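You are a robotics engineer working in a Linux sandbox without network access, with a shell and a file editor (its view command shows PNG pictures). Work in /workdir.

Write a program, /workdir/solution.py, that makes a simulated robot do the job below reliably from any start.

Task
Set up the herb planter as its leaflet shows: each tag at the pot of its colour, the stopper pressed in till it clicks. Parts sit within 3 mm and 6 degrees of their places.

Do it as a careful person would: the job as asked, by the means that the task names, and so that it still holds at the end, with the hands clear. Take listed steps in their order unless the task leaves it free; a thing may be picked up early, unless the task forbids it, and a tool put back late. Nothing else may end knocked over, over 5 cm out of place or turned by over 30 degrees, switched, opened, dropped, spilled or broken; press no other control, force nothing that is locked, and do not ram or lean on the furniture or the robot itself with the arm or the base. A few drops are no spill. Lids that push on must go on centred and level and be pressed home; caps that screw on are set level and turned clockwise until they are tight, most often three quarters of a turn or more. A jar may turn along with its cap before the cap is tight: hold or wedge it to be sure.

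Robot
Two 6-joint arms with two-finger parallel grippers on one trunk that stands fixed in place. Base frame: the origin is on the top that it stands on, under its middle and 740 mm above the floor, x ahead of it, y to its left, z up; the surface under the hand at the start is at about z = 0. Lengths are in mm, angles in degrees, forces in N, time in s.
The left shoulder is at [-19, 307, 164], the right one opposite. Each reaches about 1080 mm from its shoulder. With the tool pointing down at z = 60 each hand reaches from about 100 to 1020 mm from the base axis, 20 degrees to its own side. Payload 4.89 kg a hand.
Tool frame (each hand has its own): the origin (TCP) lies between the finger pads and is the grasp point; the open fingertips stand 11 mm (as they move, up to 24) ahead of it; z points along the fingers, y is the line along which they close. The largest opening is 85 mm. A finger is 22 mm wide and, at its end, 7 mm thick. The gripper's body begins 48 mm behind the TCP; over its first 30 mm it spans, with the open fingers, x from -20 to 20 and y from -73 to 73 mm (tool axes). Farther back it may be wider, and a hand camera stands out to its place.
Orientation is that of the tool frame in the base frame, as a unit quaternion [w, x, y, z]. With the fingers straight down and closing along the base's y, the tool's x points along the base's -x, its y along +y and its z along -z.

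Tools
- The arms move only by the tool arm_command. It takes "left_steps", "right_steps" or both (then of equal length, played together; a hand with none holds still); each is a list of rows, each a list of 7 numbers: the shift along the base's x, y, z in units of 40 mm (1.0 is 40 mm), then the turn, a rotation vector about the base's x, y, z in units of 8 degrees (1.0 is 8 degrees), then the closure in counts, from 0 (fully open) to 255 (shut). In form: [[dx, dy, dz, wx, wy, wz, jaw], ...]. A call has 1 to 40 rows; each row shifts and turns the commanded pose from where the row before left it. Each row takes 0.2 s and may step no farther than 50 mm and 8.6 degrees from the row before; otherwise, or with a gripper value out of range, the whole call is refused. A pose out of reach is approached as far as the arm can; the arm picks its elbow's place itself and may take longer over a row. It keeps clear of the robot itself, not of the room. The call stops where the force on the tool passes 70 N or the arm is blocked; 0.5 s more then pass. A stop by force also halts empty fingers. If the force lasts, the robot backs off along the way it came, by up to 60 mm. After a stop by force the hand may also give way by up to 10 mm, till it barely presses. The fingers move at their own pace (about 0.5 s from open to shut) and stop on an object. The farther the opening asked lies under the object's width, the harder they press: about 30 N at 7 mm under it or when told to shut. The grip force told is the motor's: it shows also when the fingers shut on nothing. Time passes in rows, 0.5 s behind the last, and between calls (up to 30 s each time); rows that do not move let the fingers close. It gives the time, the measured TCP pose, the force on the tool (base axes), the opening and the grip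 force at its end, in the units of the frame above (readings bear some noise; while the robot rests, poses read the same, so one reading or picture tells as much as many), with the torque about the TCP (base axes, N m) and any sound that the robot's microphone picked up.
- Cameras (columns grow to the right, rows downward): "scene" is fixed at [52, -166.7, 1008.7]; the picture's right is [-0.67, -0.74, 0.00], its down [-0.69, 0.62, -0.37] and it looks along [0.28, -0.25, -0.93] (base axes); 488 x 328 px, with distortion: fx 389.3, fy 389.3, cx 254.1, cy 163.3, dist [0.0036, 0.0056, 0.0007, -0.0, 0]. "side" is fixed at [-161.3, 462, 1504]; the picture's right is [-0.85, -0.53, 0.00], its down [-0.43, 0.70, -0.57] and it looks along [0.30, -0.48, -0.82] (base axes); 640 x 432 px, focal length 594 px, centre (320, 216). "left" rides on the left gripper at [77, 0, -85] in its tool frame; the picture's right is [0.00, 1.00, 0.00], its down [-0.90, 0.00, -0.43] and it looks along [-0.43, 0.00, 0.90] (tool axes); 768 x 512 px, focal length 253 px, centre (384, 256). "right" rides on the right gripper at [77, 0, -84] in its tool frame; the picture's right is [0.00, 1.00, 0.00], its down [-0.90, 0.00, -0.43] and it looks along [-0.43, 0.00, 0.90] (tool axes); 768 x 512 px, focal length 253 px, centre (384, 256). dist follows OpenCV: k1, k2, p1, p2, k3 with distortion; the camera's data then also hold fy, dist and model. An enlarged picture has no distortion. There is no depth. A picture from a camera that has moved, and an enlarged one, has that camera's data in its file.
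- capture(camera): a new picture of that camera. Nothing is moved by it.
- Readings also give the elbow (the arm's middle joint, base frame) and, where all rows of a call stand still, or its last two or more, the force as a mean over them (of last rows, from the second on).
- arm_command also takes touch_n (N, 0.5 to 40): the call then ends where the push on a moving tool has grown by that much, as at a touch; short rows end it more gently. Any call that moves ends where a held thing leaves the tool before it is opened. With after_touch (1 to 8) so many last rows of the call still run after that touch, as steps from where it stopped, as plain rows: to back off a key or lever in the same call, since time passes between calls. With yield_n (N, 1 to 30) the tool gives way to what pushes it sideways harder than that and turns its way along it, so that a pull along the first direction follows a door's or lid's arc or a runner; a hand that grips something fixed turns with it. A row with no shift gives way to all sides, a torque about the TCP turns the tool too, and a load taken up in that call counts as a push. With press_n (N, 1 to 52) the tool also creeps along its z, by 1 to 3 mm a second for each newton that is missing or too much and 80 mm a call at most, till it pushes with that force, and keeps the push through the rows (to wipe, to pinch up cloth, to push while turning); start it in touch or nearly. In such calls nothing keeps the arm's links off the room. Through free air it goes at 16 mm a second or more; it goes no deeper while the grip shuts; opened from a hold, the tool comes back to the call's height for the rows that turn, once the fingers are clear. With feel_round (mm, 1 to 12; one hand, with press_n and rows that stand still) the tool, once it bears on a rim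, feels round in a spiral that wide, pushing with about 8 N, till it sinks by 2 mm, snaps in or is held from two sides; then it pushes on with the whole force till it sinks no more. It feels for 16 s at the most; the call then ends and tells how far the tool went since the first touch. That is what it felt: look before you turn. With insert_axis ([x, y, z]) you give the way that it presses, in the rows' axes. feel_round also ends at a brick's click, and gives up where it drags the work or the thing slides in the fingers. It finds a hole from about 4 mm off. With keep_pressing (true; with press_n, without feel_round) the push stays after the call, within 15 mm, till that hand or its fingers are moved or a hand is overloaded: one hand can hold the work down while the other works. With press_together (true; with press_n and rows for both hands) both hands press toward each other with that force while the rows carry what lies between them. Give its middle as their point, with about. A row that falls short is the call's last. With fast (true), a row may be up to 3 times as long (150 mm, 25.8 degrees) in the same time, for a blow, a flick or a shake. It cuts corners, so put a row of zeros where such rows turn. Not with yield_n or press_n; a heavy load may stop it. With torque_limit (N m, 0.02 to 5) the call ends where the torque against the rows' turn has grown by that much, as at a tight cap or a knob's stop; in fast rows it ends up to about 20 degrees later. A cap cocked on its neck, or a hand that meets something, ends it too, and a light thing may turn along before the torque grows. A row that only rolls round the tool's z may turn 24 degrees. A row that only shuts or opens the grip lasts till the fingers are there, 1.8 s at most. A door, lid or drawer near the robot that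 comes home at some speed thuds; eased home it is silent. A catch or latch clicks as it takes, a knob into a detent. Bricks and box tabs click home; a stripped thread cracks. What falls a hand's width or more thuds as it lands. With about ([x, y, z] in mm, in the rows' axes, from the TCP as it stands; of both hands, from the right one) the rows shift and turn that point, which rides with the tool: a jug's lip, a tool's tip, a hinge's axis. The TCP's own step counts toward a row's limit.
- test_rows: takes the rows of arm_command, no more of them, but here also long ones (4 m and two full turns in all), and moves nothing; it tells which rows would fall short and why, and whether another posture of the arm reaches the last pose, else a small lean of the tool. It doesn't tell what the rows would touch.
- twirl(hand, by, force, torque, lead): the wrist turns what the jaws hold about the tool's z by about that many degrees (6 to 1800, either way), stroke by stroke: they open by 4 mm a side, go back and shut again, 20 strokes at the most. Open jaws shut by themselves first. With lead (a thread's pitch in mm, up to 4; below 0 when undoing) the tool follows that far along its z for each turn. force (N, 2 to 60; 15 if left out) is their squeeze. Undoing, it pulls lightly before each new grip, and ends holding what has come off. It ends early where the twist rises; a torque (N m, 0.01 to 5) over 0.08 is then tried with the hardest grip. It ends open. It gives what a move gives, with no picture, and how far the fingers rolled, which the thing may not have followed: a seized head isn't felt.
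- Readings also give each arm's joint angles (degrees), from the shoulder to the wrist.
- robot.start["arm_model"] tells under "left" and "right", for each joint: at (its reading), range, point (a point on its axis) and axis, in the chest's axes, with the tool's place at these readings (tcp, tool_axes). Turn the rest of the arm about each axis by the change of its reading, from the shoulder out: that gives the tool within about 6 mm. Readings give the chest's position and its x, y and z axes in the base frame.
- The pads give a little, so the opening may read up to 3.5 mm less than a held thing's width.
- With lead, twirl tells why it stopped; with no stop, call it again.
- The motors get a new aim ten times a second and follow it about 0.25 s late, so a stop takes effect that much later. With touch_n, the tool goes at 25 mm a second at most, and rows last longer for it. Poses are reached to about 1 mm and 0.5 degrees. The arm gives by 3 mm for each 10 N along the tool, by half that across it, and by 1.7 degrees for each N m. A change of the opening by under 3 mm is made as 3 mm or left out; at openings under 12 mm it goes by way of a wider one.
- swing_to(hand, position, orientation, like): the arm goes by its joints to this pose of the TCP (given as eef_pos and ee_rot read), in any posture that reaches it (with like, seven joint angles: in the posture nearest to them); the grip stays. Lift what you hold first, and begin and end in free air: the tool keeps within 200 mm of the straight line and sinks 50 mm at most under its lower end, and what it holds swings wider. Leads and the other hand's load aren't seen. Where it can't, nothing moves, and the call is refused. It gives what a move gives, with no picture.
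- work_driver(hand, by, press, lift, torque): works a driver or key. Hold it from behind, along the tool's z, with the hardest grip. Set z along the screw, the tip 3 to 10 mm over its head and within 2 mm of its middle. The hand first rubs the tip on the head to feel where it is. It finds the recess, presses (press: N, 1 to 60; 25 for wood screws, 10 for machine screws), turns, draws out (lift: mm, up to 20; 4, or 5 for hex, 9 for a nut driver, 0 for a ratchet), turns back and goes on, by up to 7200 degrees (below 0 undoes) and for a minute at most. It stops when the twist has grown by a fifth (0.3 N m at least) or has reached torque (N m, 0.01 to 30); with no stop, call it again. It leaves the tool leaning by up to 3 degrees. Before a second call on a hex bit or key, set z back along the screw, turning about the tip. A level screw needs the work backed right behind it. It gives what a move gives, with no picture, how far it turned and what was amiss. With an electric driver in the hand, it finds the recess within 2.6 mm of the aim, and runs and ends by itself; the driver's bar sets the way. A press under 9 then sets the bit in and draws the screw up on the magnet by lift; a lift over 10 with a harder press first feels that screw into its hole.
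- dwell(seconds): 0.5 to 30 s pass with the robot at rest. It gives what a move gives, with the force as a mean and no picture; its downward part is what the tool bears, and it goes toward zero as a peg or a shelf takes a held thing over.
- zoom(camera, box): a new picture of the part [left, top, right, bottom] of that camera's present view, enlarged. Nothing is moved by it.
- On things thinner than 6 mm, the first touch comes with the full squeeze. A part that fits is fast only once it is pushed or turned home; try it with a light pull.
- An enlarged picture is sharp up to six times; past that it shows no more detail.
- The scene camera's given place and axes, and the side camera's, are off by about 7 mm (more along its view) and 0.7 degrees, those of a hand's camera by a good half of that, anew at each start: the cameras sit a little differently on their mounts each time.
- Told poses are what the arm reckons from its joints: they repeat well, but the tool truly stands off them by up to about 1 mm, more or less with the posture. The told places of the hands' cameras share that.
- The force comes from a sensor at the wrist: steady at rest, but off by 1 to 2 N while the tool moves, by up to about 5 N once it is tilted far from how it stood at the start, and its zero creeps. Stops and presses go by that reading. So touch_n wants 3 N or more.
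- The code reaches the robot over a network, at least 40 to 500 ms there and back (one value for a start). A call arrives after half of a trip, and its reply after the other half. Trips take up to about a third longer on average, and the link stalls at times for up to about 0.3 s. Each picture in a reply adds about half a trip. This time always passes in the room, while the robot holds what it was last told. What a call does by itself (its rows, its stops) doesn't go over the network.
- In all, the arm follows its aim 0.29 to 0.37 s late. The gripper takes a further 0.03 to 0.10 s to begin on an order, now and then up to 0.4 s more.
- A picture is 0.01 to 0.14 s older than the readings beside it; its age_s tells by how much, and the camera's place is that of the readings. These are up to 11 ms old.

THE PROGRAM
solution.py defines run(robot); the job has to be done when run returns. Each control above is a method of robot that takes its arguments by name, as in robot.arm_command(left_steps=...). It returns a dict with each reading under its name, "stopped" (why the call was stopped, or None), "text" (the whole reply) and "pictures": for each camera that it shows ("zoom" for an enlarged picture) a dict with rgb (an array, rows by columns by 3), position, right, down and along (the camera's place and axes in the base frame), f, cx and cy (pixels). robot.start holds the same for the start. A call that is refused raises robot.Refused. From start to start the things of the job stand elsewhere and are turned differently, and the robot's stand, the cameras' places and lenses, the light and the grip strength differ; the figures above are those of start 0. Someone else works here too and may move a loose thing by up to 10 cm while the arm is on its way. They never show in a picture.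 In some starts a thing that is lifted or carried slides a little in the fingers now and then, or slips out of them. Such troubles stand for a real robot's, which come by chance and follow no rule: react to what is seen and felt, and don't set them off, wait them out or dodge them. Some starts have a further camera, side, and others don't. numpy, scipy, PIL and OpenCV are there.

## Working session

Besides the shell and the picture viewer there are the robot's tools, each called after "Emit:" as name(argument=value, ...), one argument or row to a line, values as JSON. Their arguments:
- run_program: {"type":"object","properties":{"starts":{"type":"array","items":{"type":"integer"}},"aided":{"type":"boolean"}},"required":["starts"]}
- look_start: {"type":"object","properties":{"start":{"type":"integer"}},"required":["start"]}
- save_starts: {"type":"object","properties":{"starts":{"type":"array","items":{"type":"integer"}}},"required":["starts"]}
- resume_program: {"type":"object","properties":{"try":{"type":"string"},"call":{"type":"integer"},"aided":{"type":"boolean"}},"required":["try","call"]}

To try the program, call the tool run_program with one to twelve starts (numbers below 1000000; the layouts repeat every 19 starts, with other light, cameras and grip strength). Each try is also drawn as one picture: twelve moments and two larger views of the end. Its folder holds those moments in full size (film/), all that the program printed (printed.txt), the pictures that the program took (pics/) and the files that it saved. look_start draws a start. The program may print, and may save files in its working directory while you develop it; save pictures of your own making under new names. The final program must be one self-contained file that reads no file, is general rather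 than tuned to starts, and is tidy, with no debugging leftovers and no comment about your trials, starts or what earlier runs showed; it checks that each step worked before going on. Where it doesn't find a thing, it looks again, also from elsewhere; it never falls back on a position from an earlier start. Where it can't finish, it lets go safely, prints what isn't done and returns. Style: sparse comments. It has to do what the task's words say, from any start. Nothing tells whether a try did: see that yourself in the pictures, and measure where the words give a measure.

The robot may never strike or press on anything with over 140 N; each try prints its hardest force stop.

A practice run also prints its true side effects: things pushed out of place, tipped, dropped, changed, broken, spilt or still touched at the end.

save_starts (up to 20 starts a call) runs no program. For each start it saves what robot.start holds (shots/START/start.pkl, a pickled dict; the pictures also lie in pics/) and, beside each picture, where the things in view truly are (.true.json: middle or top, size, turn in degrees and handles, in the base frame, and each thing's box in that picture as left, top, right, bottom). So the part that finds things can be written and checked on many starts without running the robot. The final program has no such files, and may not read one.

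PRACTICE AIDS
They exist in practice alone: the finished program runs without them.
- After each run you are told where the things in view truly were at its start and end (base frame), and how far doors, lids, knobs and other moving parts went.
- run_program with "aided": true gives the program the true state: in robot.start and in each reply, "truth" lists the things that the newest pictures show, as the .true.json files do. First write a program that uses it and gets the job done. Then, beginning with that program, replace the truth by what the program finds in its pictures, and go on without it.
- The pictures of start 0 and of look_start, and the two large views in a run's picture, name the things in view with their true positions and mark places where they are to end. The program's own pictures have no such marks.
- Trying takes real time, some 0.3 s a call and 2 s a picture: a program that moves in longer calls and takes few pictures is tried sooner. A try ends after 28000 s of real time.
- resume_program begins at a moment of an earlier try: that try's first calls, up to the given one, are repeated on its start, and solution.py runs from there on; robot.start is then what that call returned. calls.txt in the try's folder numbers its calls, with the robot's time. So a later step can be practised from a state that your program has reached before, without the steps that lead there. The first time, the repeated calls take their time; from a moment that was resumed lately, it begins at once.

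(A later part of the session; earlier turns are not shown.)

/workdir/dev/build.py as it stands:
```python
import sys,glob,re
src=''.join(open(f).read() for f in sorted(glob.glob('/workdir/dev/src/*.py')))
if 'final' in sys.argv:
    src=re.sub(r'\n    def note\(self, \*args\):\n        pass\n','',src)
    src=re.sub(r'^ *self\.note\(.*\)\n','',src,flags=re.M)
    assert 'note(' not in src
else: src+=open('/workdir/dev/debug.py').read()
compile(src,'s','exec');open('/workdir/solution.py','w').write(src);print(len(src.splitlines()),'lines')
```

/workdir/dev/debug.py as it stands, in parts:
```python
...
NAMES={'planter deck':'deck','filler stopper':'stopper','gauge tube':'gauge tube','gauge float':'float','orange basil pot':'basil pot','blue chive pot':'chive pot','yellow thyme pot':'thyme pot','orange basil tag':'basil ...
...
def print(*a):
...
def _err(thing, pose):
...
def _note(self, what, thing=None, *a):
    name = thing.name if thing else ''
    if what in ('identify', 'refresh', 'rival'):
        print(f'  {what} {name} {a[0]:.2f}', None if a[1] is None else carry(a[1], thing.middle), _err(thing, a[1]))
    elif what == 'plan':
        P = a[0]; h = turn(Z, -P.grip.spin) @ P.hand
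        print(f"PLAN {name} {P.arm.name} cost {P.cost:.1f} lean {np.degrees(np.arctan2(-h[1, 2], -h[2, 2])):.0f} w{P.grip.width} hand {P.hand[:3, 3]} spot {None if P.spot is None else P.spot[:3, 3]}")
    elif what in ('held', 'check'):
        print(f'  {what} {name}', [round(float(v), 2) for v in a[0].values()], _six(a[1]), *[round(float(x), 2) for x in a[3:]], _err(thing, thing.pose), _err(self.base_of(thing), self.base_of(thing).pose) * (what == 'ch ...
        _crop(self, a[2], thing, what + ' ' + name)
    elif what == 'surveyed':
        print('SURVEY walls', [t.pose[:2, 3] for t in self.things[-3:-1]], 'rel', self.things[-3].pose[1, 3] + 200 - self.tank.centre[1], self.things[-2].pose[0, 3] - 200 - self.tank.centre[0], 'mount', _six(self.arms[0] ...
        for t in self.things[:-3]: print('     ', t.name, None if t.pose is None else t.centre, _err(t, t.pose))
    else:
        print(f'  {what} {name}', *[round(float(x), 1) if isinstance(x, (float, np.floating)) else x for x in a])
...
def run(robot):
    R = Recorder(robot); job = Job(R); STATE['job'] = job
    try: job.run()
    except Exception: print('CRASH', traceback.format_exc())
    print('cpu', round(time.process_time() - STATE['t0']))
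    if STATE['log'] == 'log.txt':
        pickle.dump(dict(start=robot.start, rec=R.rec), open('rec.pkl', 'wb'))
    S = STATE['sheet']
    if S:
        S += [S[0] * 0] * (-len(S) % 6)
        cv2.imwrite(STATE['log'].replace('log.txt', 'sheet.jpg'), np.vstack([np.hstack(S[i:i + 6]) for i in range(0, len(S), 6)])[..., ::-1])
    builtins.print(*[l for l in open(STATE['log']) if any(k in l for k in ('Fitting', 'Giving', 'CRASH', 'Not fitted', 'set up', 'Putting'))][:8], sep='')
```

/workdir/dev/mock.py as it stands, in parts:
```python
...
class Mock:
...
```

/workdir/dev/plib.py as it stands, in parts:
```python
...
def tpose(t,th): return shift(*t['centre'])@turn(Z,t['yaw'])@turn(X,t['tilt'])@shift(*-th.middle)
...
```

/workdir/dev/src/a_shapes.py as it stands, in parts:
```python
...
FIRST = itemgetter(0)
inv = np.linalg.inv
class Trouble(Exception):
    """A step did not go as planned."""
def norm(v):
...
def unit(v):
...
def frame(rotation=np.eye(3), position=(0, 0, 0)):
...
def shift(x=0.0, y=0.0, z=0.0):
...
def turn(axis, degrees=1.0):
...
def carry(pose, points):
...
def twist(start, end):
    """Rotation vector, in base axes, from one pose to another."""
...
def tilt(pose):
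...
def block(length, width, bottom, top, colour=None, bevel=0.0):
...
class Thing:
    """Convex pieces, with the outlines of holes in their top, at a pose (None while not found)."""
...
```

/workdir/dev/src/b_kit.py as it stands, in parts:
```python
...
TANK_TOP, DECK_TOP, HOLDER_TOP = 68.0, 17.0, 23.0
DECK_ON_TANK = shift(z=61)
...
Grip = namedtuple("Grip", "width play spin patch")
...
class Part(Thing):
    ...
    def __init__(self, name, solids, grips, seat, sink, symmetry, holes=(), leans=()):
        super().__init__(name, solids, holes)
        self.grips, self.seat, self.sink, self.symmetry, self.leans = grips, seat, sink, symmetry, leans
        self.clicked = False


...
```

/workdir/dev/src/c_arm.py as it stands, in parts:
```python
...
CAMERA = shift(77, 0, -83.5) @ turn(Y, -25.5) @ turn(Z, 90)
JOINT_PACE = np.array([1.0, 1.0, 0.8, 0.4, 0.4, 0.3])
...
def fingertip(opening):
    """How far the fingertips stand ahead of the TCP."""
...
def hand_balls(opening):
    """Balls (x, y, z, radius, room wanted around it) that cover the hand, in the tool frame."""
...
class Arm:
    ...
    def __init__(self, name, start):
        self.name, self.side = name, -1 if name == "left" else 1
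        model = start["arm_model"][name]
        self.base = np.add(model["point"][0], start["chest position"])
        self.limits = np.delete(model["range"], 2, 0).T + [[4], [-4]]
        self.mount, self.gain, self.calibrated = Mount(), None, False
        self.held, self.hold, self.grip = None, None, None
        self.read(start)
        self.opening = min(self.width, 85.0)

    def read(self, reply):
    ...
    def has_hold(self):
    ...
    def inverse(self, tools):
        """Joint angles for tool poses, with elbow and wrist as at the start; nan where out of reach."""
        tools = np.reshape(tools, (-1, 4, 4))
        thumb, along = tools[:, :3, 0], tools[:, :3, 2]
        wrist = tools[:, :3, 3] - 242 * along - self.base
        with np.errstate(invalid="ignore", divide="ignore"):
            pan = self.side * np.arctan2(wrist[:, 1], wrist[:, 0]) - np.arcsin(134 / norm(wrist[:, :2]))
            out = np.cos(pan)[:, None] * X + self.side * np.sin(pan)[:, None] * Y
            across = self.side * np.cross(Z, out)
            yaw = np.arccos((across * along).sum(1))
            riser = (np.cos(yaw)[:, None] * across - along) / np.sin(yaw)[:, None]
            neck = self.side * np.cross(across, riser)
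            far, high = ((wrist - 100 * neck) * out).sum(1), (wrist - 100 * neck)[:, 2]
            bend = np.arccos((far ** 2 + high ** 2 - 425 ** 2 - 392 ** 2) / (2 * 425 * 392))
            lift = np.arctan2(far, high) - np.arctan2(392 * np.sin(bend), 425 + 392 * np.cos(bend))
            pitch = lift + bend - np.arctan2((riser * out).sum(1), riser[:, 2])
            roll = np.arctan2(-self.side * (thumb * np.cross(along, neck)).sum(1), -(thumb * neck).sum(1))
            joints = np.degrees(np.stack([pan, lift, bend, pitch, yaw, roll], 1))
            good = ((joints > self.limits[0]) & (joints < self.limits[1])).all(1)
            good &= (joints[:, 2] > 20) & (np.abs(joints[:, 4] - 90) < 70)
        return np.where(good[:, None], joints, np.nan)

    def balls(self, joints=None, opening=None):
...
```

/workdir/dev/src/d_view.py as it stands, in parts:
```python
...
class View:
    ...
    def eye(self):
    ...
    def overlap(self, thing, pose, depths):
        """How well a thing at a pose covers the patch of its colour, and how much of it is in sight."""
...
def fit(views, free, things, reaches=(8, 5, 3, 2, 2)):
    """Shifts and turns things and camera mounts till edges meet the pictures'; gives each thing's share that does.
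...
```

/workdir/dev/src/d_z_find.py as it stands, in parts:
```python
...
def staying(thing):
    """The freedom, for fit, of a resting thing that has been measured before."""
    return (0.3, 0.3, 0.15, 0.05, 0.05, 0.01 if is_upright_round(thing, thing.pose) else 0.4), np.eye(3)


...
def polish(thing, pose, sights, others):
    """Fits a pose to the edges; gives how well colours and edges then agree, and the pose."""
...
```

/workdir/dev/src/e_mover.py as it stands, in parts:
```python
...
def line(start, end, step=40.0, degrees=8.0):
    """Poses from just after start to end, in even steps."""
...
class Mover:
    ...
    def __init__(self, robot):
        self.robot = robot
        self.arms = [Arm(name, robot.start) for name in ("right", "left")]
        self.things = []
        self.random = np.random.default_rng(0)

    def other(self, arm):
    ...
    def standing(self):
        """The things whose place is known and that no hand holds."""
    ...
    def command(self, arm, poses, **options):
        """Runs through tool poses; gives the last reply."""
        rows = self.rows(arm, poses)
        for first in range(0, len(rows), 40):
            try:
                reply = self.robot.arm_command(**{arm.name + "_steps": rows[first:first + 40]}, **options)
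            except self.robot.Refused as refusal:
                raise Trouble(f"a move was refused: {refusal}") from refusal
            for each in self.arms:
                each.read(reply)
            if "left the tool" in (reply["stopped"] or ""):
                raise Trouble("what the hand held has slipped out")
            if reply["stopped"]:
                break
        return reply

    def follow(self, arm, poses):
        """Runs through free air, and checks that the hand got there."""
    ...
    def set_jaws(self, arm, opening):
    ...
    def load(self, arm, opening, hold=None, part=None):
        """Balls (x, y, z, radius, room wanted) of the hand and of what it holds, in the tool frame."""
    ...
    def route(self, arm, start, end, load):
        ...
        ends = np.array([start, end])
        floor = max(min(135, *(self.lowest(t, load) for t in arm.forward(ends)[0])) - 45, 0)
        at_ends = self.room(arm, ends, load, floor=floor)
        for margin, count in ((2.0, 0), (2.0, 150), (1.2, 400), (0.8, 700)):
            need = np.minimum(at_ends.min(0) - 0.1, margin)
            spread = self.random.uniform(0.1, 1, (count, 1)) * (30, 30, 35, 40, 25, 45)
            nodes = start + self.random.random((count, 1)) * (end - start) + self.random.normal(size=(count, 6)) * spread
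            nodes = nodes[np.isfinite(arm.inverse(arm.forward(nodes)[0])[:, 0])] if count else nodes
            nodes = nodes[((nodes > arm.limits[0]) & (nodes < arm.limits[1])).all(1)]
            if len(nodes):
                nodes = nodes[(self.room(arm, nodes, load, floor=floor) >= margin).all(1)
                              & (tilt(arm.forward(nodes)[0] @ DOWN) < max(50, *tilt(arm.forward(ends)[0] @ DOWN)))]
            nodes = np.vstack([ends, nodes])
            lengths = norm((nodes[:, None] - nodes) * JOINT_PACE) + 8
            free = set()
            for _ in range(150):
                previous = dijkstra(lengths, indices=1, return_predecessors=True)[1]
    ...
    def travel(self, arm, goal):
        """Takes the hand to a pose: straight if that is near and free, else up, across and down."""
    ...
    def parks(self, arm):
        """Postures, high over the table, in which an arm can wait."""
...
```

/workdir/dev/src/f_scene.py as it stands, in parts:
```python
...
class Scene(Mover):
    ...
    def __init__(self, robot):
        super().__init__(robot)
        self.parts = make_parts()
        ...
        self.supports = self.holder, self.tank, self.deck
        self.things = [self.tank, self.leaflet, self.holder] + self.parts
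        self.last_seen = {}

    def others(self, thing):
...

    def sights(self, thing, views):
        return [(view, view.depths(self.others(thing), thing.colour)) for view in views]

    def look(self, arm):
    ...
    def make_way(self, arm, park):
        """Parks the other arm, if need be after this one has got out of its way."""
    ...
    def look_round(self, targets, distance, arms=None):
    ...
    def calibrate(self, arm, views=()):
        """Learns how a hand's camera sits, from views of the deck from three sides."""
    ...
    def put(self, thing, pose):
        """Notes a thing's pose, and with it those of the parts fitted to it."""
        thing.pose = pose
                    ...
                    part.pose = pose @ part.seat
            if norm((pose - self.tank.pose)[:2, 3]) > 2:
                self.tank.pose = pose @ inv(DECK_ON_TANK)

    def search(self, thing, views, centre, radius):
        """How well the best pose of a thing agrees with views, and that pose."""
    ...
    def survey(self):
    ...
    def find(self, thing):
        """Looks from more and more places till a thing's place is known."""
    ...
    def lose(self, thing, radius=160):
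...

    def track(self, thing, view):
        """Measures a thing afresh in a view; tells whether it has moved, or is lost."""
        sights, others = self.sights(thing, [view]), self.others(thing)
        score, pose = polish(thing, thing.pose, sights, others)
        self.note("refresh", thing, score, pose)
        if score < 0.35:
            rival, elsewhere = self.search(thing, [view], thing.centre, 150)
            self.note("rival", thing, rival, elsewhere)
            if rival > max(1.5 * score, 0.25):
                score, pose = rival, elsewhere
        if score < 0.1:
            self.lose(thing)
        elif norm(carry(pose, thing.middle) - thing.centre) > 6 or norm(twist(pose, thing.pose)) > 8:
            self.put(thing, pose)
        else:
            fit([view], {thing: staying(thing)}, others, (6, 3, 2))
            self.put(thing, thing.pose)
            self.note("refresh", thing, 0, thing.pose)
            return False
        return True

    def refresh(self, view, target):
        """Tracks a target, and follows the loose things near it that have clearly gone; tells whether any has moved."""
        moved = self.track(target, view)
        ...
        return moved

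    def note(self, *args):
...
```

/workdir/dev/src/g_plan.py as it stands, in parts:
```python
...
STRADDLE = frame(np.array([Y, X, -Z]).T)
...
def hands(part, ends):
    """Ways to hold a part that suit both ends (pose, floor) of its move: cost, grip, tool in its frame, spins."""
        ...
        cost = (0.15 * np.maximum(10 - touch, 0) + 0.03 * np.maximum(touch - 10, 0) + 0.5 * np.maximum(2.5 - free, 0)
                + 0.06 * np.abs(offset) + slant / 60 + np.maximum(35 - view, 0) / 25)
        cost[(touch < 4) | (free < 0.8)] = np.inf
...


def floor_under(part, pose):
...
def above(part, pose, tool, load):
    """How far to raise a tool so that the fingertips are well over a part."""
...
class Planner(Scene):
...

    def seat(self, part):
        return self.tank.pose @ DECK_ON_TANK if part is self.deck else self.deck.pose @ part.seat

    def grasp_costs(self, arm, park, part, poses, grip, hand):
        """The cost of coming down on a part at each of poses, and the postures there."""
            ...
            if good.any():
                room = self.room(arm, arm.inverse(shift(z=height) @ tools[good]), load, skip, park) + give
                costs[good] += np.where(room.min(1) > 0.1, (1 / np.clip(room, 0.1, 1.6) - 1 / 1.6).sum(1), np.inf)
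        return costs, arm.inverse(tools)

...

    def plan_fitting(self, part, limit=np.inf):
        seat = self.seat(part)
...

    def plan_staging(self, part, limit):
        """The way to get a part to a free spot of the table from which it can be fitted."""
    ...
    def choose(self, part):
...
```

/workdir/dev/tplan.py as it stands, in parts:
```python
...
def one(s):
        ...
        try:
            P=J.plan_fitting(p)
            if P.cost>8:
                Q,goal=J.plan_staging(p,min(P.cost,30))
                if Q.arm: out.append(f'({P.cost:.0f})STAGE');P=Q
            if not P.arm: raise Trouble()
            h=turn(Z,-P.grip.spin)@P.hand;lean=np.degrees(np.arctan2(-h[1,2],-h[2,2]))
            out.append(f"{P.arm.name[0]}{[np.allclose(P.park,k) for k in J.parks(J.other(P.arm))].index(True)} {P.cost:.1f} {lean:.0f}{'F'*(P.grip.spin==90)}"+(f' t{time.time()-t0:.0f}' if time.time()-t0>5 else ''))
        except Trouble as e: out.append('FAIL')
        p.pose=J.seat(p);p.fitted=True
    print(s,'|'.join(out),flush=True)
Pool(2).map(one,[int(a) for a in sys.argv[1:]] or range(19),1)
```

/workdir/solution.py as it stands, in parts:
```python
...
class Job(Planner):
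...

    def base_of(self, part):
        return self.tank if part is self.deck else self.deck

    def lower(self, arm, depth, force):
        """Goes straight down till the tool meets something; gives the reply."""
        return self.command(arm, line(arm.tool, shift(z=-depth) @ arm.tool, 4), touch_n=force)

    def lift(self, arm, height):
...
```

```bash
cd /workdir && python - <<'EOF'
def sub(p,a,b,n=1):
    s=open(p).read(); assert s.count(a)>=1,(p,a); open(p,'w').write(s.replace(a,b))
V='dev/src/d_view.py';F='dev/src/d_z_find.py';S='dev/src/f_scene.py';J='dev/src/h_job.py';G='dev/src/g_plan.py';M='dev/src/e_mover.py'
sub(F,"(0.3, 0.3, 0.15, 0.05","(0.25, 0.25, 0.2, 0.05")
sub(M,"        self.things = []\n","        self.things, self.clicks = [], 0\n")
sub(M,'''            if "left the tool" in''','''            self.clicks += "snap" in reply["text"] or "click" in reply["text"]
            if "left the tool" in''')
sub('dev/src/b_kit.py',"        self.clicked = False\n","")
sub(G,"+ np.maximum(35 - view, 0) / 25)","+ np.maximum(view - 48, 0) / 18\n                + np.maximum(22 - view, 0) / 30 * (part.sink > 30))")
sub(G,'''                room = self.room(arm, arm.inverse(shift(z=height) @ tools[good]), load, skip, park) + give
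                costs[good] += np.where(room.min(1) > 0.1, (1 / np.clip(room, 0.1, 1.6) - 1 / 1.6).sum(1), np.inf)
''','''                joints = arm.inverse(shift(z=height) @ tools[good])
                room = self.room(arm, joints, load, skip, park) + give
                tight = (1 / np.clip(room, 0.1, 1.6) - 1 / 1.6).sum(1) + np.maximum(1 - arm.slack(joints) / 8, 0)
                costs[good] += np.where(room.min(1) > 0.1, tight, np.inf)
''')
A='dev/src/c_arm.py'
sub(A,'''        self.limits = np.delete(model["range"], 2, 0).T + [[4], [-4]]
''','''        self.limits = np.delete(model["range"], 2, 0).T + [[4.0], [-4.0]]
        self.limits[0, 2], self.limits[:, 4] = 20, (20, 160)
''')
sub(A,'''            good = ((joints > self.limits[0]) & (joints < self.limits[1])).all(1)
            good &= (joints[:, 2] > 20) & (np.abs(joints[:, 4] - 90) < 70)
        return np.where(good[:, None], joints, np.nan)
''','''            return np.where(self.slack(joints)[:, None] > 0, joints, np.nan)

    def slack(self, joints):
        """How far rows of joint angles stay from their limits."""
        return np.minimum(joints - self.limits[0], self.limits[1] - joints).min(1)
''')
sub(M,"nodes[((nodes > arm.limits[0]) & (nodes < arm.limits[1])).all(1)]","nodes[arm.slack(nodes) > 0]")
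sub(G,'''    def seat(self, part):
        return self.tank.pose @ DECK_ON_TANK if part is self.deck else self.deck.pose @ part.seat

''','')
sub(G,'''    def plan_fitting(''','''    def best_pose(self, arm, park, part, poses, grip, hand):
        """The cost and index of the one of a part's poses at which a hand comes down best."""
        costs, joints = self.grasp_costs(arm, park, part, poses, grip, hand)
        costs += np.nan_to_num(norm((joints - arm.joints) * JOINT_PACE)) / 150
        return costs.min(), costs.argmin()

    def replan(self, plan):
        """A plan with the turn at the seat that suits the part as it now sits in the fingers."""
        part, hand = plan.arm.held, inv(plan.arm.hold)
        spins = [plan.place] + list(part.symmetry)
        return plan._replace(place=spins[self.best_pose(plan.arm, plan.park, part, self.seat(part) @ spins, plan.grip, hand)[1]])

    def plan_fitting(''')
s=open(S).read()
s=s.replace("        self.last_seen = {}\n","        self.last_seen, self.missed, self.next_part = {}, set(), None\n")
s=s.replace('''    def sights(self''','''    def base_of(self, part):
        return self.tank if part is self.deck else self.deck

    def seat(self, part):
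        return self.tank.pose @ DECK_ON_TANK if part is self.deck else self.deck.pose @ part.seat

    def sights(self''')
s=s.replace('''            if norm((pose - self.tank.pose)[:2, 3]) > 2:''','''            if self.tank.pose is None or norm((pose - self.tank.pose)[:2, 3]) > 3:''')
a=s.index('    def track(');b=s.index('    def refresh(')
s=s[:a]+'''    def track(self, thing, view):
        """Measures a thing afresh in a view; tells whether it has moved, or is lost."""
        known, centre, others = thing.pose, thing.centre, self.others(thing)
        edges = fit([view], {thing: staying(thing)}, others, (6, 3, 2))[thing]
        fitted, thing.pose = thing.pose, known
        self.note("refresh", thing, edges, fitted)
        if edges < 0.6:
            sights = self.sights(thing, [view])
            colours, seen = view.overlap(thing, fitted, sights[0][1])
            rival, pose = max(polish(thing, known, sights, others), self.search(thing, [view], centre, 150), key=FIRST)
            self.note("rival", thing, rival, pose, colours, seen)
            if rival > max(0.25, colours * (0.3 + 1.2 * edges)):
                if norm(carry(pose, thing.middle) - centre) > 6 or not thing.solids[0].is_round and norm(twist(pose, known)) > 8:
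                    self.put(thing, pose)
                    return True
            elif seen > 0.4 and colours < 0.1 and edges < 0.4 and thing not in self.missed:
                self.missed.add(thing)
                self.lose(thing)
                return True
        self.put(thing, fitted if edges > 0.35 else known)
        return False

'''+s[b:]
open(S,'w').write(s)
sub('dev/debug.py',"_err(thing, a[1]))","_err(thing, a[1]), *[round(float(x), 2) for x in a[2:]])")
EOF
cat > dev/src/h_job.py <<'EOF'


# ---------------------------------------------------------------- the job

class Job(Planner):
    """Fits the parts one by one, and checks each."""

    def __init__(self, robot):
        super().__init__(robot)
        self.stopper, self.stopper_home = self.parts[1], False
        self.taken_from = None

    def lower(self, arm, depth, force):
        """Goes straight down till the tool meets something; tells whether it did."""
        end = shift(z=-depth) @ arm.tool
        stopped = self.command(arm, line(arm.tool, end, 3), touch_n=force)["stopped"]
        short = arm.tool[2, 3] - end[2, 3]
        if not stopped and short > 2:
            self.command(arm, line(arm.tool, shift(z=short) @ arm.tool, 10))
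        return bool(stopped) or short > 2

    def push(self, arm, force, rows, **options):
        return self.command(arm, [arm.tool] * rows, press_n=force, insert_axis=[0, 0, -1], **options)

    def lift(self, arm, height):
        self.follow(arm, line(arm.tool, shift(z=height) @ arm.tool, 10))

    def straddle(self, part, plan):
        """Brings the open fingers down around a part; tells whether it was still there."""
        arm, opening = plan.arm, plan.grip.width + 2 * plan.grip.play
        self.make_way(arm, plan.park)
        part.pose = part.pose @ plan.pick
        height = above(part, part.pose, part.pose @ plan.hand, hand_balls(opening))
        self.set_jaws(arm, opening)
        self.travel(arm, shift(z=height) @ part.pose @ plan.hand)
        if self.refresh(self.look(arm), part):
            return False
        self.follow(arm, line(arm.tool, shift(z=height - 10) @ part.pose @ plan.hand, 10))
        goal = part.pose @ plan.hand
        blocked = self.lower(arm, arm.tool[2, 3] - goal[2, 3], 6) and arm.tool[2, 3] - goal[2, 3] > 2.5
        if self.refresh(self.look(arm), part) or blocked:
            self.note("blocked", part, blocked, arm.tool[2, 3] - goal[2, 3])
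            self.lift(arm, height)
            return False
        goal = part.pose @ plan.hand
        if norm((goal - arm.tool)[:2, 3]) > 1.3:
            self.follow(arm, [frame(goal[:3, :3], (*goal[:2, 3], arm.tool[2, 3]))])
        return True

    def take(self, part):
        """Picks a part up; gives the plan by which it did."""
        for _ in range(4):
            self.find(part)
            plan = self.choose(part)
            self.note("plan", part, plan)
            if not plan.arm.calibrated:
                self.calibrate(plan.arm)
            if self.straddle(part, plan):
                break
        else:
            self.lose(part)
            raise Trouble(f"the fingers did not get around the {part.name}")
        arm, grip = plan.arm, plan.grip
        self.set_jaws(arm, max(grip.width - 14, 0))
        hold = inv(arm.tool) @ part.pose
        arm.held, arm.grip, arm.hold = part, grip, shift(y=-carry(hold, grip.patch.mean(0))[1]) @ hold
        self.taken_from = arm.tool
        self.note("closed", part, arm.width)
        if not arm.has_hold():
            raise Trouble(f"the fingers did not close on the {part.name}")
        self.lift(arm, part.sink + 12)
        return plan

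    def sight_held(self, arm, view):
        """Measures how the held part sits in the fingers: as it was taken, unless it has clearly slid."""
        part, trials = arm.held, []
        if not arm.has_hold():
            raise Trouble(f"the {part.name} is no longer in the fingers")
        start, spin = arm.tool @ arm.hold, 0.01 if part.solids[0].is_round else 0.5
        axes = (start @ turn(Z, arm.grip.spin))[:3, :3]
        for doubt, play, reaches in ((0, (0.2, 0.4, 0.2, 0.4, 0.2, spin), (6, 4, 3, 2)),
                                     (0.15, (0.4, 2, 2, 4, 0.5, spin), (14, 9, 5, 3, 2, 2))):
            part.pose = start
            share = fit([view], {part: (play, axes)}, self.others(None), reaches)[part]
            trials.append((share - doubt, part.pose))
        part.pose = max(trials, key=FIRST)[1]
        self.note("held", part, dict(zip(self.parts, map(FIRST, trials))), inv(start) @ part.pose, view)
        arm.hold = inv(arm.tool) @ part.pose

    def gap(self, arm):
        """How far the held part is over its seat."""
        return (arm.tool @ arm.hold)[2, 3] - self.seat(arm.held)[2, 3]

    def hover(self, plan, height):
        """The tool's pose with the held part's foot at a height over its hole."""
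        part = plan.arm.held
        return shift(z=part.sink + height) @ self.seat(part) @ plan.place @ inv(plan.arm.hold)

    def line_up(self, plan):
        """Brings the held part to just over its hole, by sight of both; tells whether the hole was still there."""
        arm, base = plan.arm, self.base_of(plan.arm.held)
        first = self.hover(plan, 22)
        if base is self.tank:
            aside = shift(z=100) @ first @ shift(x=-90)
            if self.room(arm, arm.inverse(aside), self.load(arm, arm.width, arm.hold, arm.held)).min() > 1.5:
                first = aside
        for tool in (first, None):
            self.travel(arm, self.hover(plan, 7) if tool is None else tool)
            view = self.look(arm)
            self.sight_held(arm, view)
            if (tool is first or base is self.deck) and self.track(base, view):
                return False
        return True

    def insert(self, plan, nudge):
        """Lowers the held part, feeling for the hole if it misses; tells whether it went in."""
        arm, part = plan.arm, plan.arm.held
        home = 7.8 if part is self.stopper else 4.5
        self.follow(arm, line(arm.tool, shift(*nudge) @ self.hover(plan, 3), 8, 3))
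        clicks = self.clicks
        self.lower(arm, self.gap(arm) + 4, 5)
        self.note("lowered", part, self.gap(arm), arm.force)
        if self.gap(arm) > home and part is not self.deck:
            reply = self.push(arm, 10, 3, feel_round=4)
            self.note("felt", part, self.gap(arm), reply["stopped"])
        if part is self.stopper and self.gap(arm) < home:
            self.push(arm, 36, 10)
            self.command(arm, [arm.tool])
            self.stopper_home, home = self.clicks > clicks, 5.5
            self.note("pushed", part, self.gap(arm), self.stopper_home, arm.force)
        return self.gap(arm) < home or part is self.stopper and self.stopper_home

    def set_in(self, plan):
        arm, part = plan.arm, plan.arm.held
        for nudge in ((0, 0), (0, 0), (1.5, 0), (-1.5, 0), (0, 1.5), (0, -1.5)):
            try:
                self.find(self.base_of(part))
                plan = self.replan(plan)
                if self.line_up(plan) and self.insert(plan, nudge):
                    return
            except Trouble as trouble:
                if not arm.has_hold():
                    raise
                print(f"Setting the {part.name} in: {trouble}")
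            self.lift(arm, np.clip(TANK_TOP + 35 - floor_under(part, arm.tool @ arm.hold), 0, 70))
        raise Trouble(f"the {part.name} did not go in")

    def set_down(self, arm, tool):
        """Lowers the held part till it rests, with the hand at a pose."""
        height = arm.held.sink + 12
        self.travel(arm, shift(z=height) @ tool)
        self.lower(arm, height + 8, 5)
        if arm.tool[2, 3] - tool[2, 3] > 8 and arm.held is not self.deck:
            self.push(arm, 10, 3, feel_round=4)

    def let_go(self, arm):
        part = arm.held
        part.pose, arm.held, arm.hold = arm.tool @ arm.hold, None, None
        self.set_jaws(arm, arm.grip.width + 2 * arm.grip.play)
        self.lift(arm, above(part, part.pose, arm.tool, hand_balls(arm.opening)))

    def press_stopper(self):
        """Pushes the stopper home with the shut fingertips."""
        part, options, clicks = self.stopper, [], self.clicks
        hand, poses = shift(z=part.high[2] + fingertip(0)) @ STRADDLE, self.seat(part) @ part.symmetry
        for arm in self.calibrated():
            park = self.parks(self.other(arm))[0]
            cost, i = self.best_pose(arm, park, part, poses, Grip(0, 0, 0, None), hand)
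            options.append((cost, arm, park, poses[i] @ hand))
        _, arm, park, tool = min(options, key=FIRST)
        self.make_way(arm, park)
        self.set_jaws(arm, 0)
        self.travel(arm, shift(z=25) @ tool)
        self.lower(arm, 28, 5)
        self.push(arm, 42, 10)
        self.note("pressed", part, arm.tool[2, 3] - tool[2, 3], arm.force)
        self.stopper_home = self.clicks > clicks or abs(arm.tool[2, 3] - tool[2, 3]) < 2
        self.lift(arm, 40)

    def calibrated(self):
        return [arm for arm in self.arms if arm.calibrated]

    def inspect(self, part, views):
        """Measures a part at or over its seat; gives the share of its edges that are seen there."""
        base, trials = self.base_of(part), []
        fit(views, {base: staying(base)}, self.others(part), (6, 3, 2))
        spin = 0.01 if part.solids[0].is_round else 1
        for doubt, raised in ((0, 0), (0.12, 0.15), (0.12, 0.35), (0.12, 0.6), (0.12, 1)):
            part.pose = shift(z=raised * part.sink) @ self.seat(part)
            play = (0.3, 0.3, 0.5, 0.5, 0.5, spin) if raised == 0 else (1, 1, 2, 1.5, 1.5, spin)
            share = fit(views, {part: (play, np.eye(3))}, self.others(None), (8, 5, 3, 2))[part]
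            trials.append((share - doubt, part.pose))
            if trials[0][0] > 0.7:
                break
        share, part.pose = max(trials, key=FIRST)
        self.note("check", part, dict(enumerate(map(FIRST, trials))), inv(self.seat(part)) @ part.pose, views[0])
        return share

    def is_at_seat(self, part, distance=2.8, angle=5.5):
        error = inv(self.seat(part)) @ part.pose
        askew = tilt(error) if part.solids[0].is_round else min(norm(twist(spin, error)) for spin in part.symmetry)
        return norm(carry(error, part.middle) - part.middle) < distance and askew < angle

    def confirm(self, part, views):
        """Notes a part as fitted if it is seen at its seat, at first sight or from two more sides."""
        seen = bool(views) and self.inspect(part, views) > 0.5
        if not (seen and self.is_at_seat(part)):
            part.pose = self.seat(part)
            views = self.look_round([part.centre + part.sink / 2 * Z] * 2, 200, self.calibrated())
            seen = bool(views) and self.inspect(part, views) > 0.42
        if not seen:
            self.lose(part)
        elif self.is_at_seat(part) or part is self.stopper and self.stopper_home:
            heading = np.degrees(np.arctan2(part.pose[1, 0], part.pose[0, 0]))
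            level = shift(*part.pose[:2, 3], self.seat(part)[2, 3]) @ turn(Z, heading)
            part.pose, part.fitted = level if part is self.deck else self.seat(part), True

    def bring(self, part):
        """Takes a part to its seat, or to a spot from which it can get there; gives the arm that did."""
        plan = self.take(part)
        arm = plan.arm
        if plan.spot is None:
            self.set_in(plan)
        else:
            self.set_down(arm, plan.spot @ plan.place @ inv(arm.hold))
        clicks = self.clicks
        self.let_go(arm)
        self.stopper_home |= part is self.stopper and plan.spot is None and self.clicks > clicks
        return arm

    def free_hands(self):
        """Puts back what a hand still holds, and forgets the place of what it has lost."""
        for arm in self.arms:
            part = arm.held
            if part is None:
                continue
            try:
                if arm.has_hold():
                    self.set_down(arm, self.taken_from)
            except Trouble as trouble:
                print(f"Putting the {part.name} back: {trouble}")
                if arm.has_hold():
                    self.lower(arm, 110, 5)
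            try:
                self.let_go(arm)
            finally:
                self.lose(part, 250)

    def attempt(self, part):
        self.free_hands()
        self.find(self.base_of(part))
        self.find(part)
        stuck = part is self.stopper and self.is_at_seat(part, 8, 15)
        views = [] if stuck or self.is_at_seat(part) else [self.look(self.bring(part))]
        if not self.is_at_seat(part, 10, 20):
            self.lose(part)
            return
        if part is self.stopper and not self.stopper_home:
            self.press_stopper()
            views = []
        self.confirm(part, views)

    def install(self, part):
        for _ in range(7):
            try:
                self.attempt(part)
            except Trouble as trouble:
                print(f"Fitting the {part.name}: {trouble}")
            if part.fitted:
                return
        raise Trouble(f"the {part.name} could not be fitted")

    def run(self):
        try:
            self.survey()
            self.note("surveyed")
            for part in self.parts:
                self.install(part)
        except Trouble as trouble:
            print(f"Giving up: {trouble}")
        for step in (self.free_hands, *(partial(self.park, arm) for arm in self.arms)):
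            with suppress(Trouble):
                step()
        missing = [part.name for part in self.parts if not part.fitted]
        print("Not fitted: " + ", ".join(missing) if missing else "The planter is set up.")


def run(robot):
    Job(robot).run()
EOF
python - <<'EOF'
p='/workdir/dev/debug.py';s=open(p).read()
s=s.replace("('Fitting',","('Fitting', 'Setting',");open(p,'w').write(s)
p='/workdir/dev/tplan.py';s=open(p).read()
s=s.replace("""            P=J.plan_fitting(p)
            if P.cost>8:
                Q,goal=J.plan_staging(p,min(P.cost,30))
                if Q.arm: out.append(f'({P.cost:.0f})STAGE');P=Q
            if not P.arm: raise Trouble()
""","""            P=J.choose(p)
            if P.spot is not None: out.append('STAGE')
""").replace("{lean:.0f}{'F'*(P.grip.spin==90)}","{lean:.0f}{'F'*(P.grip.spin==90)}v{np.degrees(np.arccos(unit((P.hand@CAMERA)[:3,3]-P.grip.patch.mean(0))[2])):.0f}").replace("p.fitted=True","p.fitted=True\n        if 'P' in dir() and P.arm: P.arm.calibrated=True")
open(p,'w').write(s)
EOF
python dev/build.py; OMP_NUM_THREADS=1 timeout 570 python dev/tplan.py
```

```text
1663 lines
0 r0 1.4 -15v21|r0 1.8 -45v6|r0 0.6 15v50|r0 0.7 -0v37|r0 1.0 -0v37|r0 1.0 -0v37|r0 1.8 -0v37|r0 1.5 -15v22|r0 1.6 15v50|r0 0.7 -0v36
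1 r0 1.3 -0v36|r0 3.5 -15v20|r0 0.5 -15v22|r0 1.1 -0v36|r0 1.1 -0v37|r0 1.1 -0v37|r0 1.2 -0v37|r0 0.8 -0v36|r0 1.9 -30v6|l0 4.5 -30Fv1
2 r0 1.6 -15v21|l0 4.1 -30v9|r0 1.4 -60v22|l0 1.1 -15v22|r0 1.1 -0v37|r0 1.0 -0v37|r0 1.1 -0v37|l0 0.7 -0v36|l0 1.4 -0v36|l0 3.1 -30Fv1
3 r0 1.4 -0v36|r0 2.6 -60v21|r0 0.2 -0v36|r0 1.2 -15v21|r0 1.1 -0v37|r0 1.1 -0v37|r0 1.1 -0v37|r0 1.8 -0v36|l0 2.2 -0v36|l0 3.1 -30Fv1
4 r0 1.7 15v50|r0 2.8 -45v6|r0 0.4 -0v36|r0 0.9 -0v36|r0 1.1 -0v37|r0 1.1 -0v37|r0 1.2 -0v37|r0 1.4 -0v36|r0 1.5 -0v36|r0 3.6 15v48
5 r0 1.6 -15v21|l0 2.9 -30v9|l0 0.1 -0v36|r0 1.1 -15v21|r0 1.0 -0v37|r0 1.0 -0v37|r0 1.2 -0v37|l0 0.9 -0v36|l0 1.2 -0v36|l0 3.1 -30Fv1
6 r0 1.0 -0v36|r0 1.9 -45v7|r0 0.5 -15v22|r0 1.1 -15v21|r0 1.1 -0v37|r0 1.0 -0v37|r0 1.1 -0v37|r0 1.9 -0v36|l0 2.5 -0v36|l0 3.1 -30Fv1
7 r0 1.9 15v50|STAGE|r0 6.7 -75v41|r0 1.3 -60v22|r0 1.1 -15v22|r0 1.1 -0v37|r0 1.2 -0v37|r0 1.2 -0v37|r0 0.9 -0v36|r0 1.6 15v50|r0 2.3 15v50
8 r0 1.6 -15v21|r0 1.8 -30v7|r0 1.3 -60v22|r0 1.5 -15v21|r0 1.0 -0v37|r0 1.2 -0v37|r0 1.1 -0v37|l0 2.0 -0v36|r0 5.1 -45Fv16|FAIL
9 r0 1.1 -0v36|r0 2.4 -45v7|r0 1.3 -60v22|r0 1.1 -15v21|r0 1.1 -0v37|r0 1.0 -0v37|r1 2.2 -0v37|l0 2.0 -0v36|l0 0.9 -0v36|l0 0.5 -0v36
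10 r0 1.0 -0v36|r0 2.0 -45v7|r0 1.0 15v50|r0 1.2 -15v22|r0 1.0 -0v37|r0 1.0 -0v37|r0 1.1 -0v37|r0 1.5 -0v36|r0 1.9 -45v9|l0 4.1 -30Fv1
11 r0 0.9 -0v36|r0 2.0 -45v6|r0 1.2 -30v7|r0 1.1 -15v21|r0 1.1 -0v37|r0 1.0 -0v37|r0 1.2 -0v37|l0 1.8 -0v36|l0 1.8 -0v35|l0 1.7 -45v7
13 r0 0.9 -0v36|r0 2.4 -60v21|r0 1.3 -60v22|r0 1.1 -15v21|r0 1.1 -0v37|r0 1.1 -0v37|r0 1.2 -0v37|r0 1.4 -30v7|r0 1.9 -45v9|l0 2.3 -0v34
12 r0 1.5 -15v21|r0 2.6 -60v21|r0 0.1 -0v36|r0 1.2 -15v21|r0 1.0 -0v37|r0 1.0 -0v37|r0 1.2 -0v37|l0 1.9 -0v36|l0 1.7 -0v35|l0 3.1 -30Fv1
14 l0 2.7 15v50|r0 3.1 -45v7|r0 1.4 -60v22|r0 1.2 -15v22|r0 1.1 -0v37|r0 1.1 -0v37|r0 1.2 -0v37|r0 1.0 -0v36|r0 2.2 -0v35|l0 3.1 -30Fv1
15 r0 0.9 -0v36|l0 2.5 15v50|l0 0.2 -0v36|l0 0.6 -0v37|r0 1.0 -0v37|r0 1.0 -0v37|r0 1.2 -0v37|l0 1.4 -15v21|l0 1.2 -0v36|l0 0.9 -0v36
16 r0 0.9 -0v36|l0 2.6 -15v24|l0 1.5 -60v22|l0 0.6 -0v37|l0 1.1 -0v37|l0 1.1 -0v37|r0 1.1 -0v37|l0 1.5 -0v35|l0 1.2 -0v36|l0 1.1 -0v36
17 r0 1.1 -0v36|STAGE|l0 5.5 -90v53|l0 0.3 -0v36|l0 1.0 -0v39|l0 1.1 -0v37|r0 1.0 -0v37|r0 1.2 -0v37|l0 1.0 -0v36|l0 1.2 -0v36|l0 3.1 -30Fv1
18 l0 2.1 -0v36|STAGE|r0 7.1 -120v81|l0 0.5 -15v22|r0 0.6 -0v37|r0 1.1 -0v37|r0 1.0 -0v37|r0 1.2 -0v37|r0 1.7 15v50|r0 1.3 -15v22|r0 3.1 -0v38
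```

```bash
cd /workdir && cat > dev/tdiag.py <<'EOF'
exec(open('/workdir/dev/plib.py').read())
from mock import Mock
np.set_printoptions(suppress=True,precision=1,linewidth=170)
s,k=map(int,sys.argv[1:3])
M=Mock(s,globals());J=Job(M);T={NAMES[t['name']]:t for t in M.T if t['name'] in NAMES}
T.update({k:v for k,v in load(s+19 if s else 38)['log'][-1]['truth'].items() if k not in T})
for t in J.things: t.pose=tpose(T[t.name],t)
tx,ty,_=J.tank.centre
J.things+=[Thing('wall',[block(3000,400,0,2000)],pose=shift(0,ty-638)),Thing('back',[block(400,3000,0,2000)],pose=shift(tx+505)),Thing('sill',[block(2000,134,245,287)],pose=shift(tx+305-1433,ty-438))]
for a in J.arms: a.calibrated=True
for p in J.parts[:k]: p.pose=J.seat(p);p.fitted=True
p=J.parts[k];print(p.name,p.centre,J.tank.centre)
names=[t.name for t in J.standing() if t is not p]+['fixed','own','low']
seat=J.seat(p);res=[]
for cost,grip,hand,(picks,places) in hands(p,[(p.pose,floor_under(p,p.pose)),(seat,78)]):
    ld=np.vstack([hand_balls(grip.width + 2 * grip.play), hand_balls(grip.width)[:15:5]])
    h=turn(Z,-grip.spin)@hand
    for arm in J.arms:
        out=[];worst=9
        for base,spins in ((p.pose,picks),(seat,places)):
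            tools=np.array([base@k@hand for k in spins])
            lift=max(above(p,base@spins[0],tools[0],ld),p.sink+25)
            r=np.min([J.room(arm,arm.inverse(shift(z=z)@tools),ld,[p],J.parks(J.other(arm))[0]) for z in (0,lift/3,lift)],0)
            r=r[r.min(1).argmax()];worst=min(worst,r.min())
            out.append([(n,round(float(x),1)) for n,x in zip(names,r) if x<1][:4] if r.max()>-9 else 'unreach')
        res.append((worst,f"{arm.name[0]} {cost:.1f} w{grip.width} lean {np.degrees(np.arctan2(-h[1,2],-h[2,2])):.0f} {hand[:3,3]} {out}"))
for w,t in sorted(res,reverse=True)[:int(sys.argv[3]) if len(sys.argv)>3 else 14]: print(round(w,1),t)
EOF
OMP_NUM_THREADS=1 python dev/tdiag.py 8 9 25
```

```text
chive tag [ 314. -514.   27.] [ 433. -160.   34.]
0.0 l 2.3 w5 lean 30 [-27.1   0.   46.4] [[('holder', 0.8)], [('deck', 1.0), ('chive pot', 0.9), ('thyme pot', 0.0)]]
0.0 l 1.1 w5 lean -30 [27.1 -0.  46.4] [[('holder', 0.8), ('sill', 0.6)], [('deck', 1.0), ('chive pot', 0.9), ('thyme pot', 0.0)]]
-0.2 l 3.0 w5 lean 45 [-26.5   0.   52.3] [[('chive pot', 0.4), ('thyme pot', 0.3), ('thyme tag', 1.0)], [('stopper', 0.4), ('thyme pot', -0.2)]]
-0.2 l 0.5 w5 lean -30 [21.1 -0.  52.1] [[('sill', -0.2)], [('chive pot', 0.5), ('thyme pot', 1.0)]]
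-0.2 l 1.0 w5 lean -30 [23.5 -0.  54.2] [[('sill', -0.2)], [('chive pot', 0.8), ('thyme pot', 1.0)]]
-0.2 l 0.9 w5 lean -15 [23.9 -0.  47.3] [[('sill', 1.0)], [('chive pot', -0.2)]]
-0.3 l 1.4 w5 lean 15 [-23.4   0.   49.5] [[], [('chive pot', -0.3)]]
-0.3 r 0.9 w5 lean -15 [23.9 -0.  47.3] [[('sill', -0.3)], [('basil pot', 0.5), ('chive pot', -0.2)]]
-0.3 r 1.4 w5 lean 15 [-23.4   0.   49.5] [[('sill', -0.3)], [('basil pot', 0.8), ('chive pot', -0.3)]]
-0.4 l 0.8 w5 lean -45 [24.3 -0.  48.8] [[('chive pot', 0.5), ('thyme pot', 0.0), ('thyme tag', 0.8)], [('thyme pot', -0.4)]]
-0.4 l 1.1 w5 lean -45 [27.2 -0.  50.2] [[('chive pot', 0.4), ('thyme pot', 0.2), ('thyme tag', 0.9)], [('thyme pot', -0.4)]]
-0.4 l 0.8 w5 lean -45 [25.  -0.  48.1] [[('chive pot', 0.4), ('thyme pot', 0.0), ('thyme tag', 0.7)], [('thyme pot', -0.4)]]
-0.8 l 2.6 w5 lean 45 [-3.1  0.  53. ] [[('thyme pot', 0.1)], [('stopper', 0.3), ('chive pot', -0.8)]]
-0.9 r 0.7 w40 lean 15 [ 0.   4.7 56.8] [[('wall', -0.4), ('sill', -0.9)], []]
-0.9 r 0.6 w40 lean -15 [ 0.  -4.7 56.8] [[('wall', -0.4), ('sill', -0.9)], []]
-1.0 r 0.6 w40 lean -15 [ 0.   0.9 55.2] [[('wall', -0.2), ('sill', -1.0)], []]
-1.0 r 0.6 w40 lean 15 [ 0.  -0.9 55.2] [[('wall', -0.2), ('sill', -1.0)], []]
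-1.1 r 0.4 w40 lean 15 [ 0.   3.9 53.9] [[('wall', -0.3), ('sill', -1.1)], []]
-1.1 r 0.3 w40 lean -15 [ 0.  -3.9 53.9] [[('wall', -0.3), ('sill', -1.1)], []]
-1.1 r 0.8 w40 lean 15 [ 0.   8.8 52.6] [[('wall', -0.4), ('sill', -1.1)], []]
-1.1 r 0.6 w40 lean -15 [ 0.  -8.8 52.6] [[('wall', -0.4), ('sill', -1.1)], []]
-1.2 l 1.8 w5 lean -45 [32.1 -0.  45.2] [[('chive pot', 0.1), ('thyme pot', 0.0), ('thyme tag', 0.6)], [('thyme pot', -1.2)]]
-1.2 l 3.7 w5 lean 45 [-32.1   0.   45.2] [[('chive pot', 0.1), ('thyme pot', 0.0), ('thyme tag', 0.6)], [('deck', 1.0), ('stopper', 0.0), ('thyme pot', -1.2)]]
-1.5 r 1.6 w40 lean 30 [ 0.   3.  54.7] [[('wall', -1.5), ('sill', -1.1)], []]
-1.6 r 0.8 w40 lean -30 [ 0.  -3.9 54.2] [[('wall', -1.6), ('sill', -1.1)], []]
```

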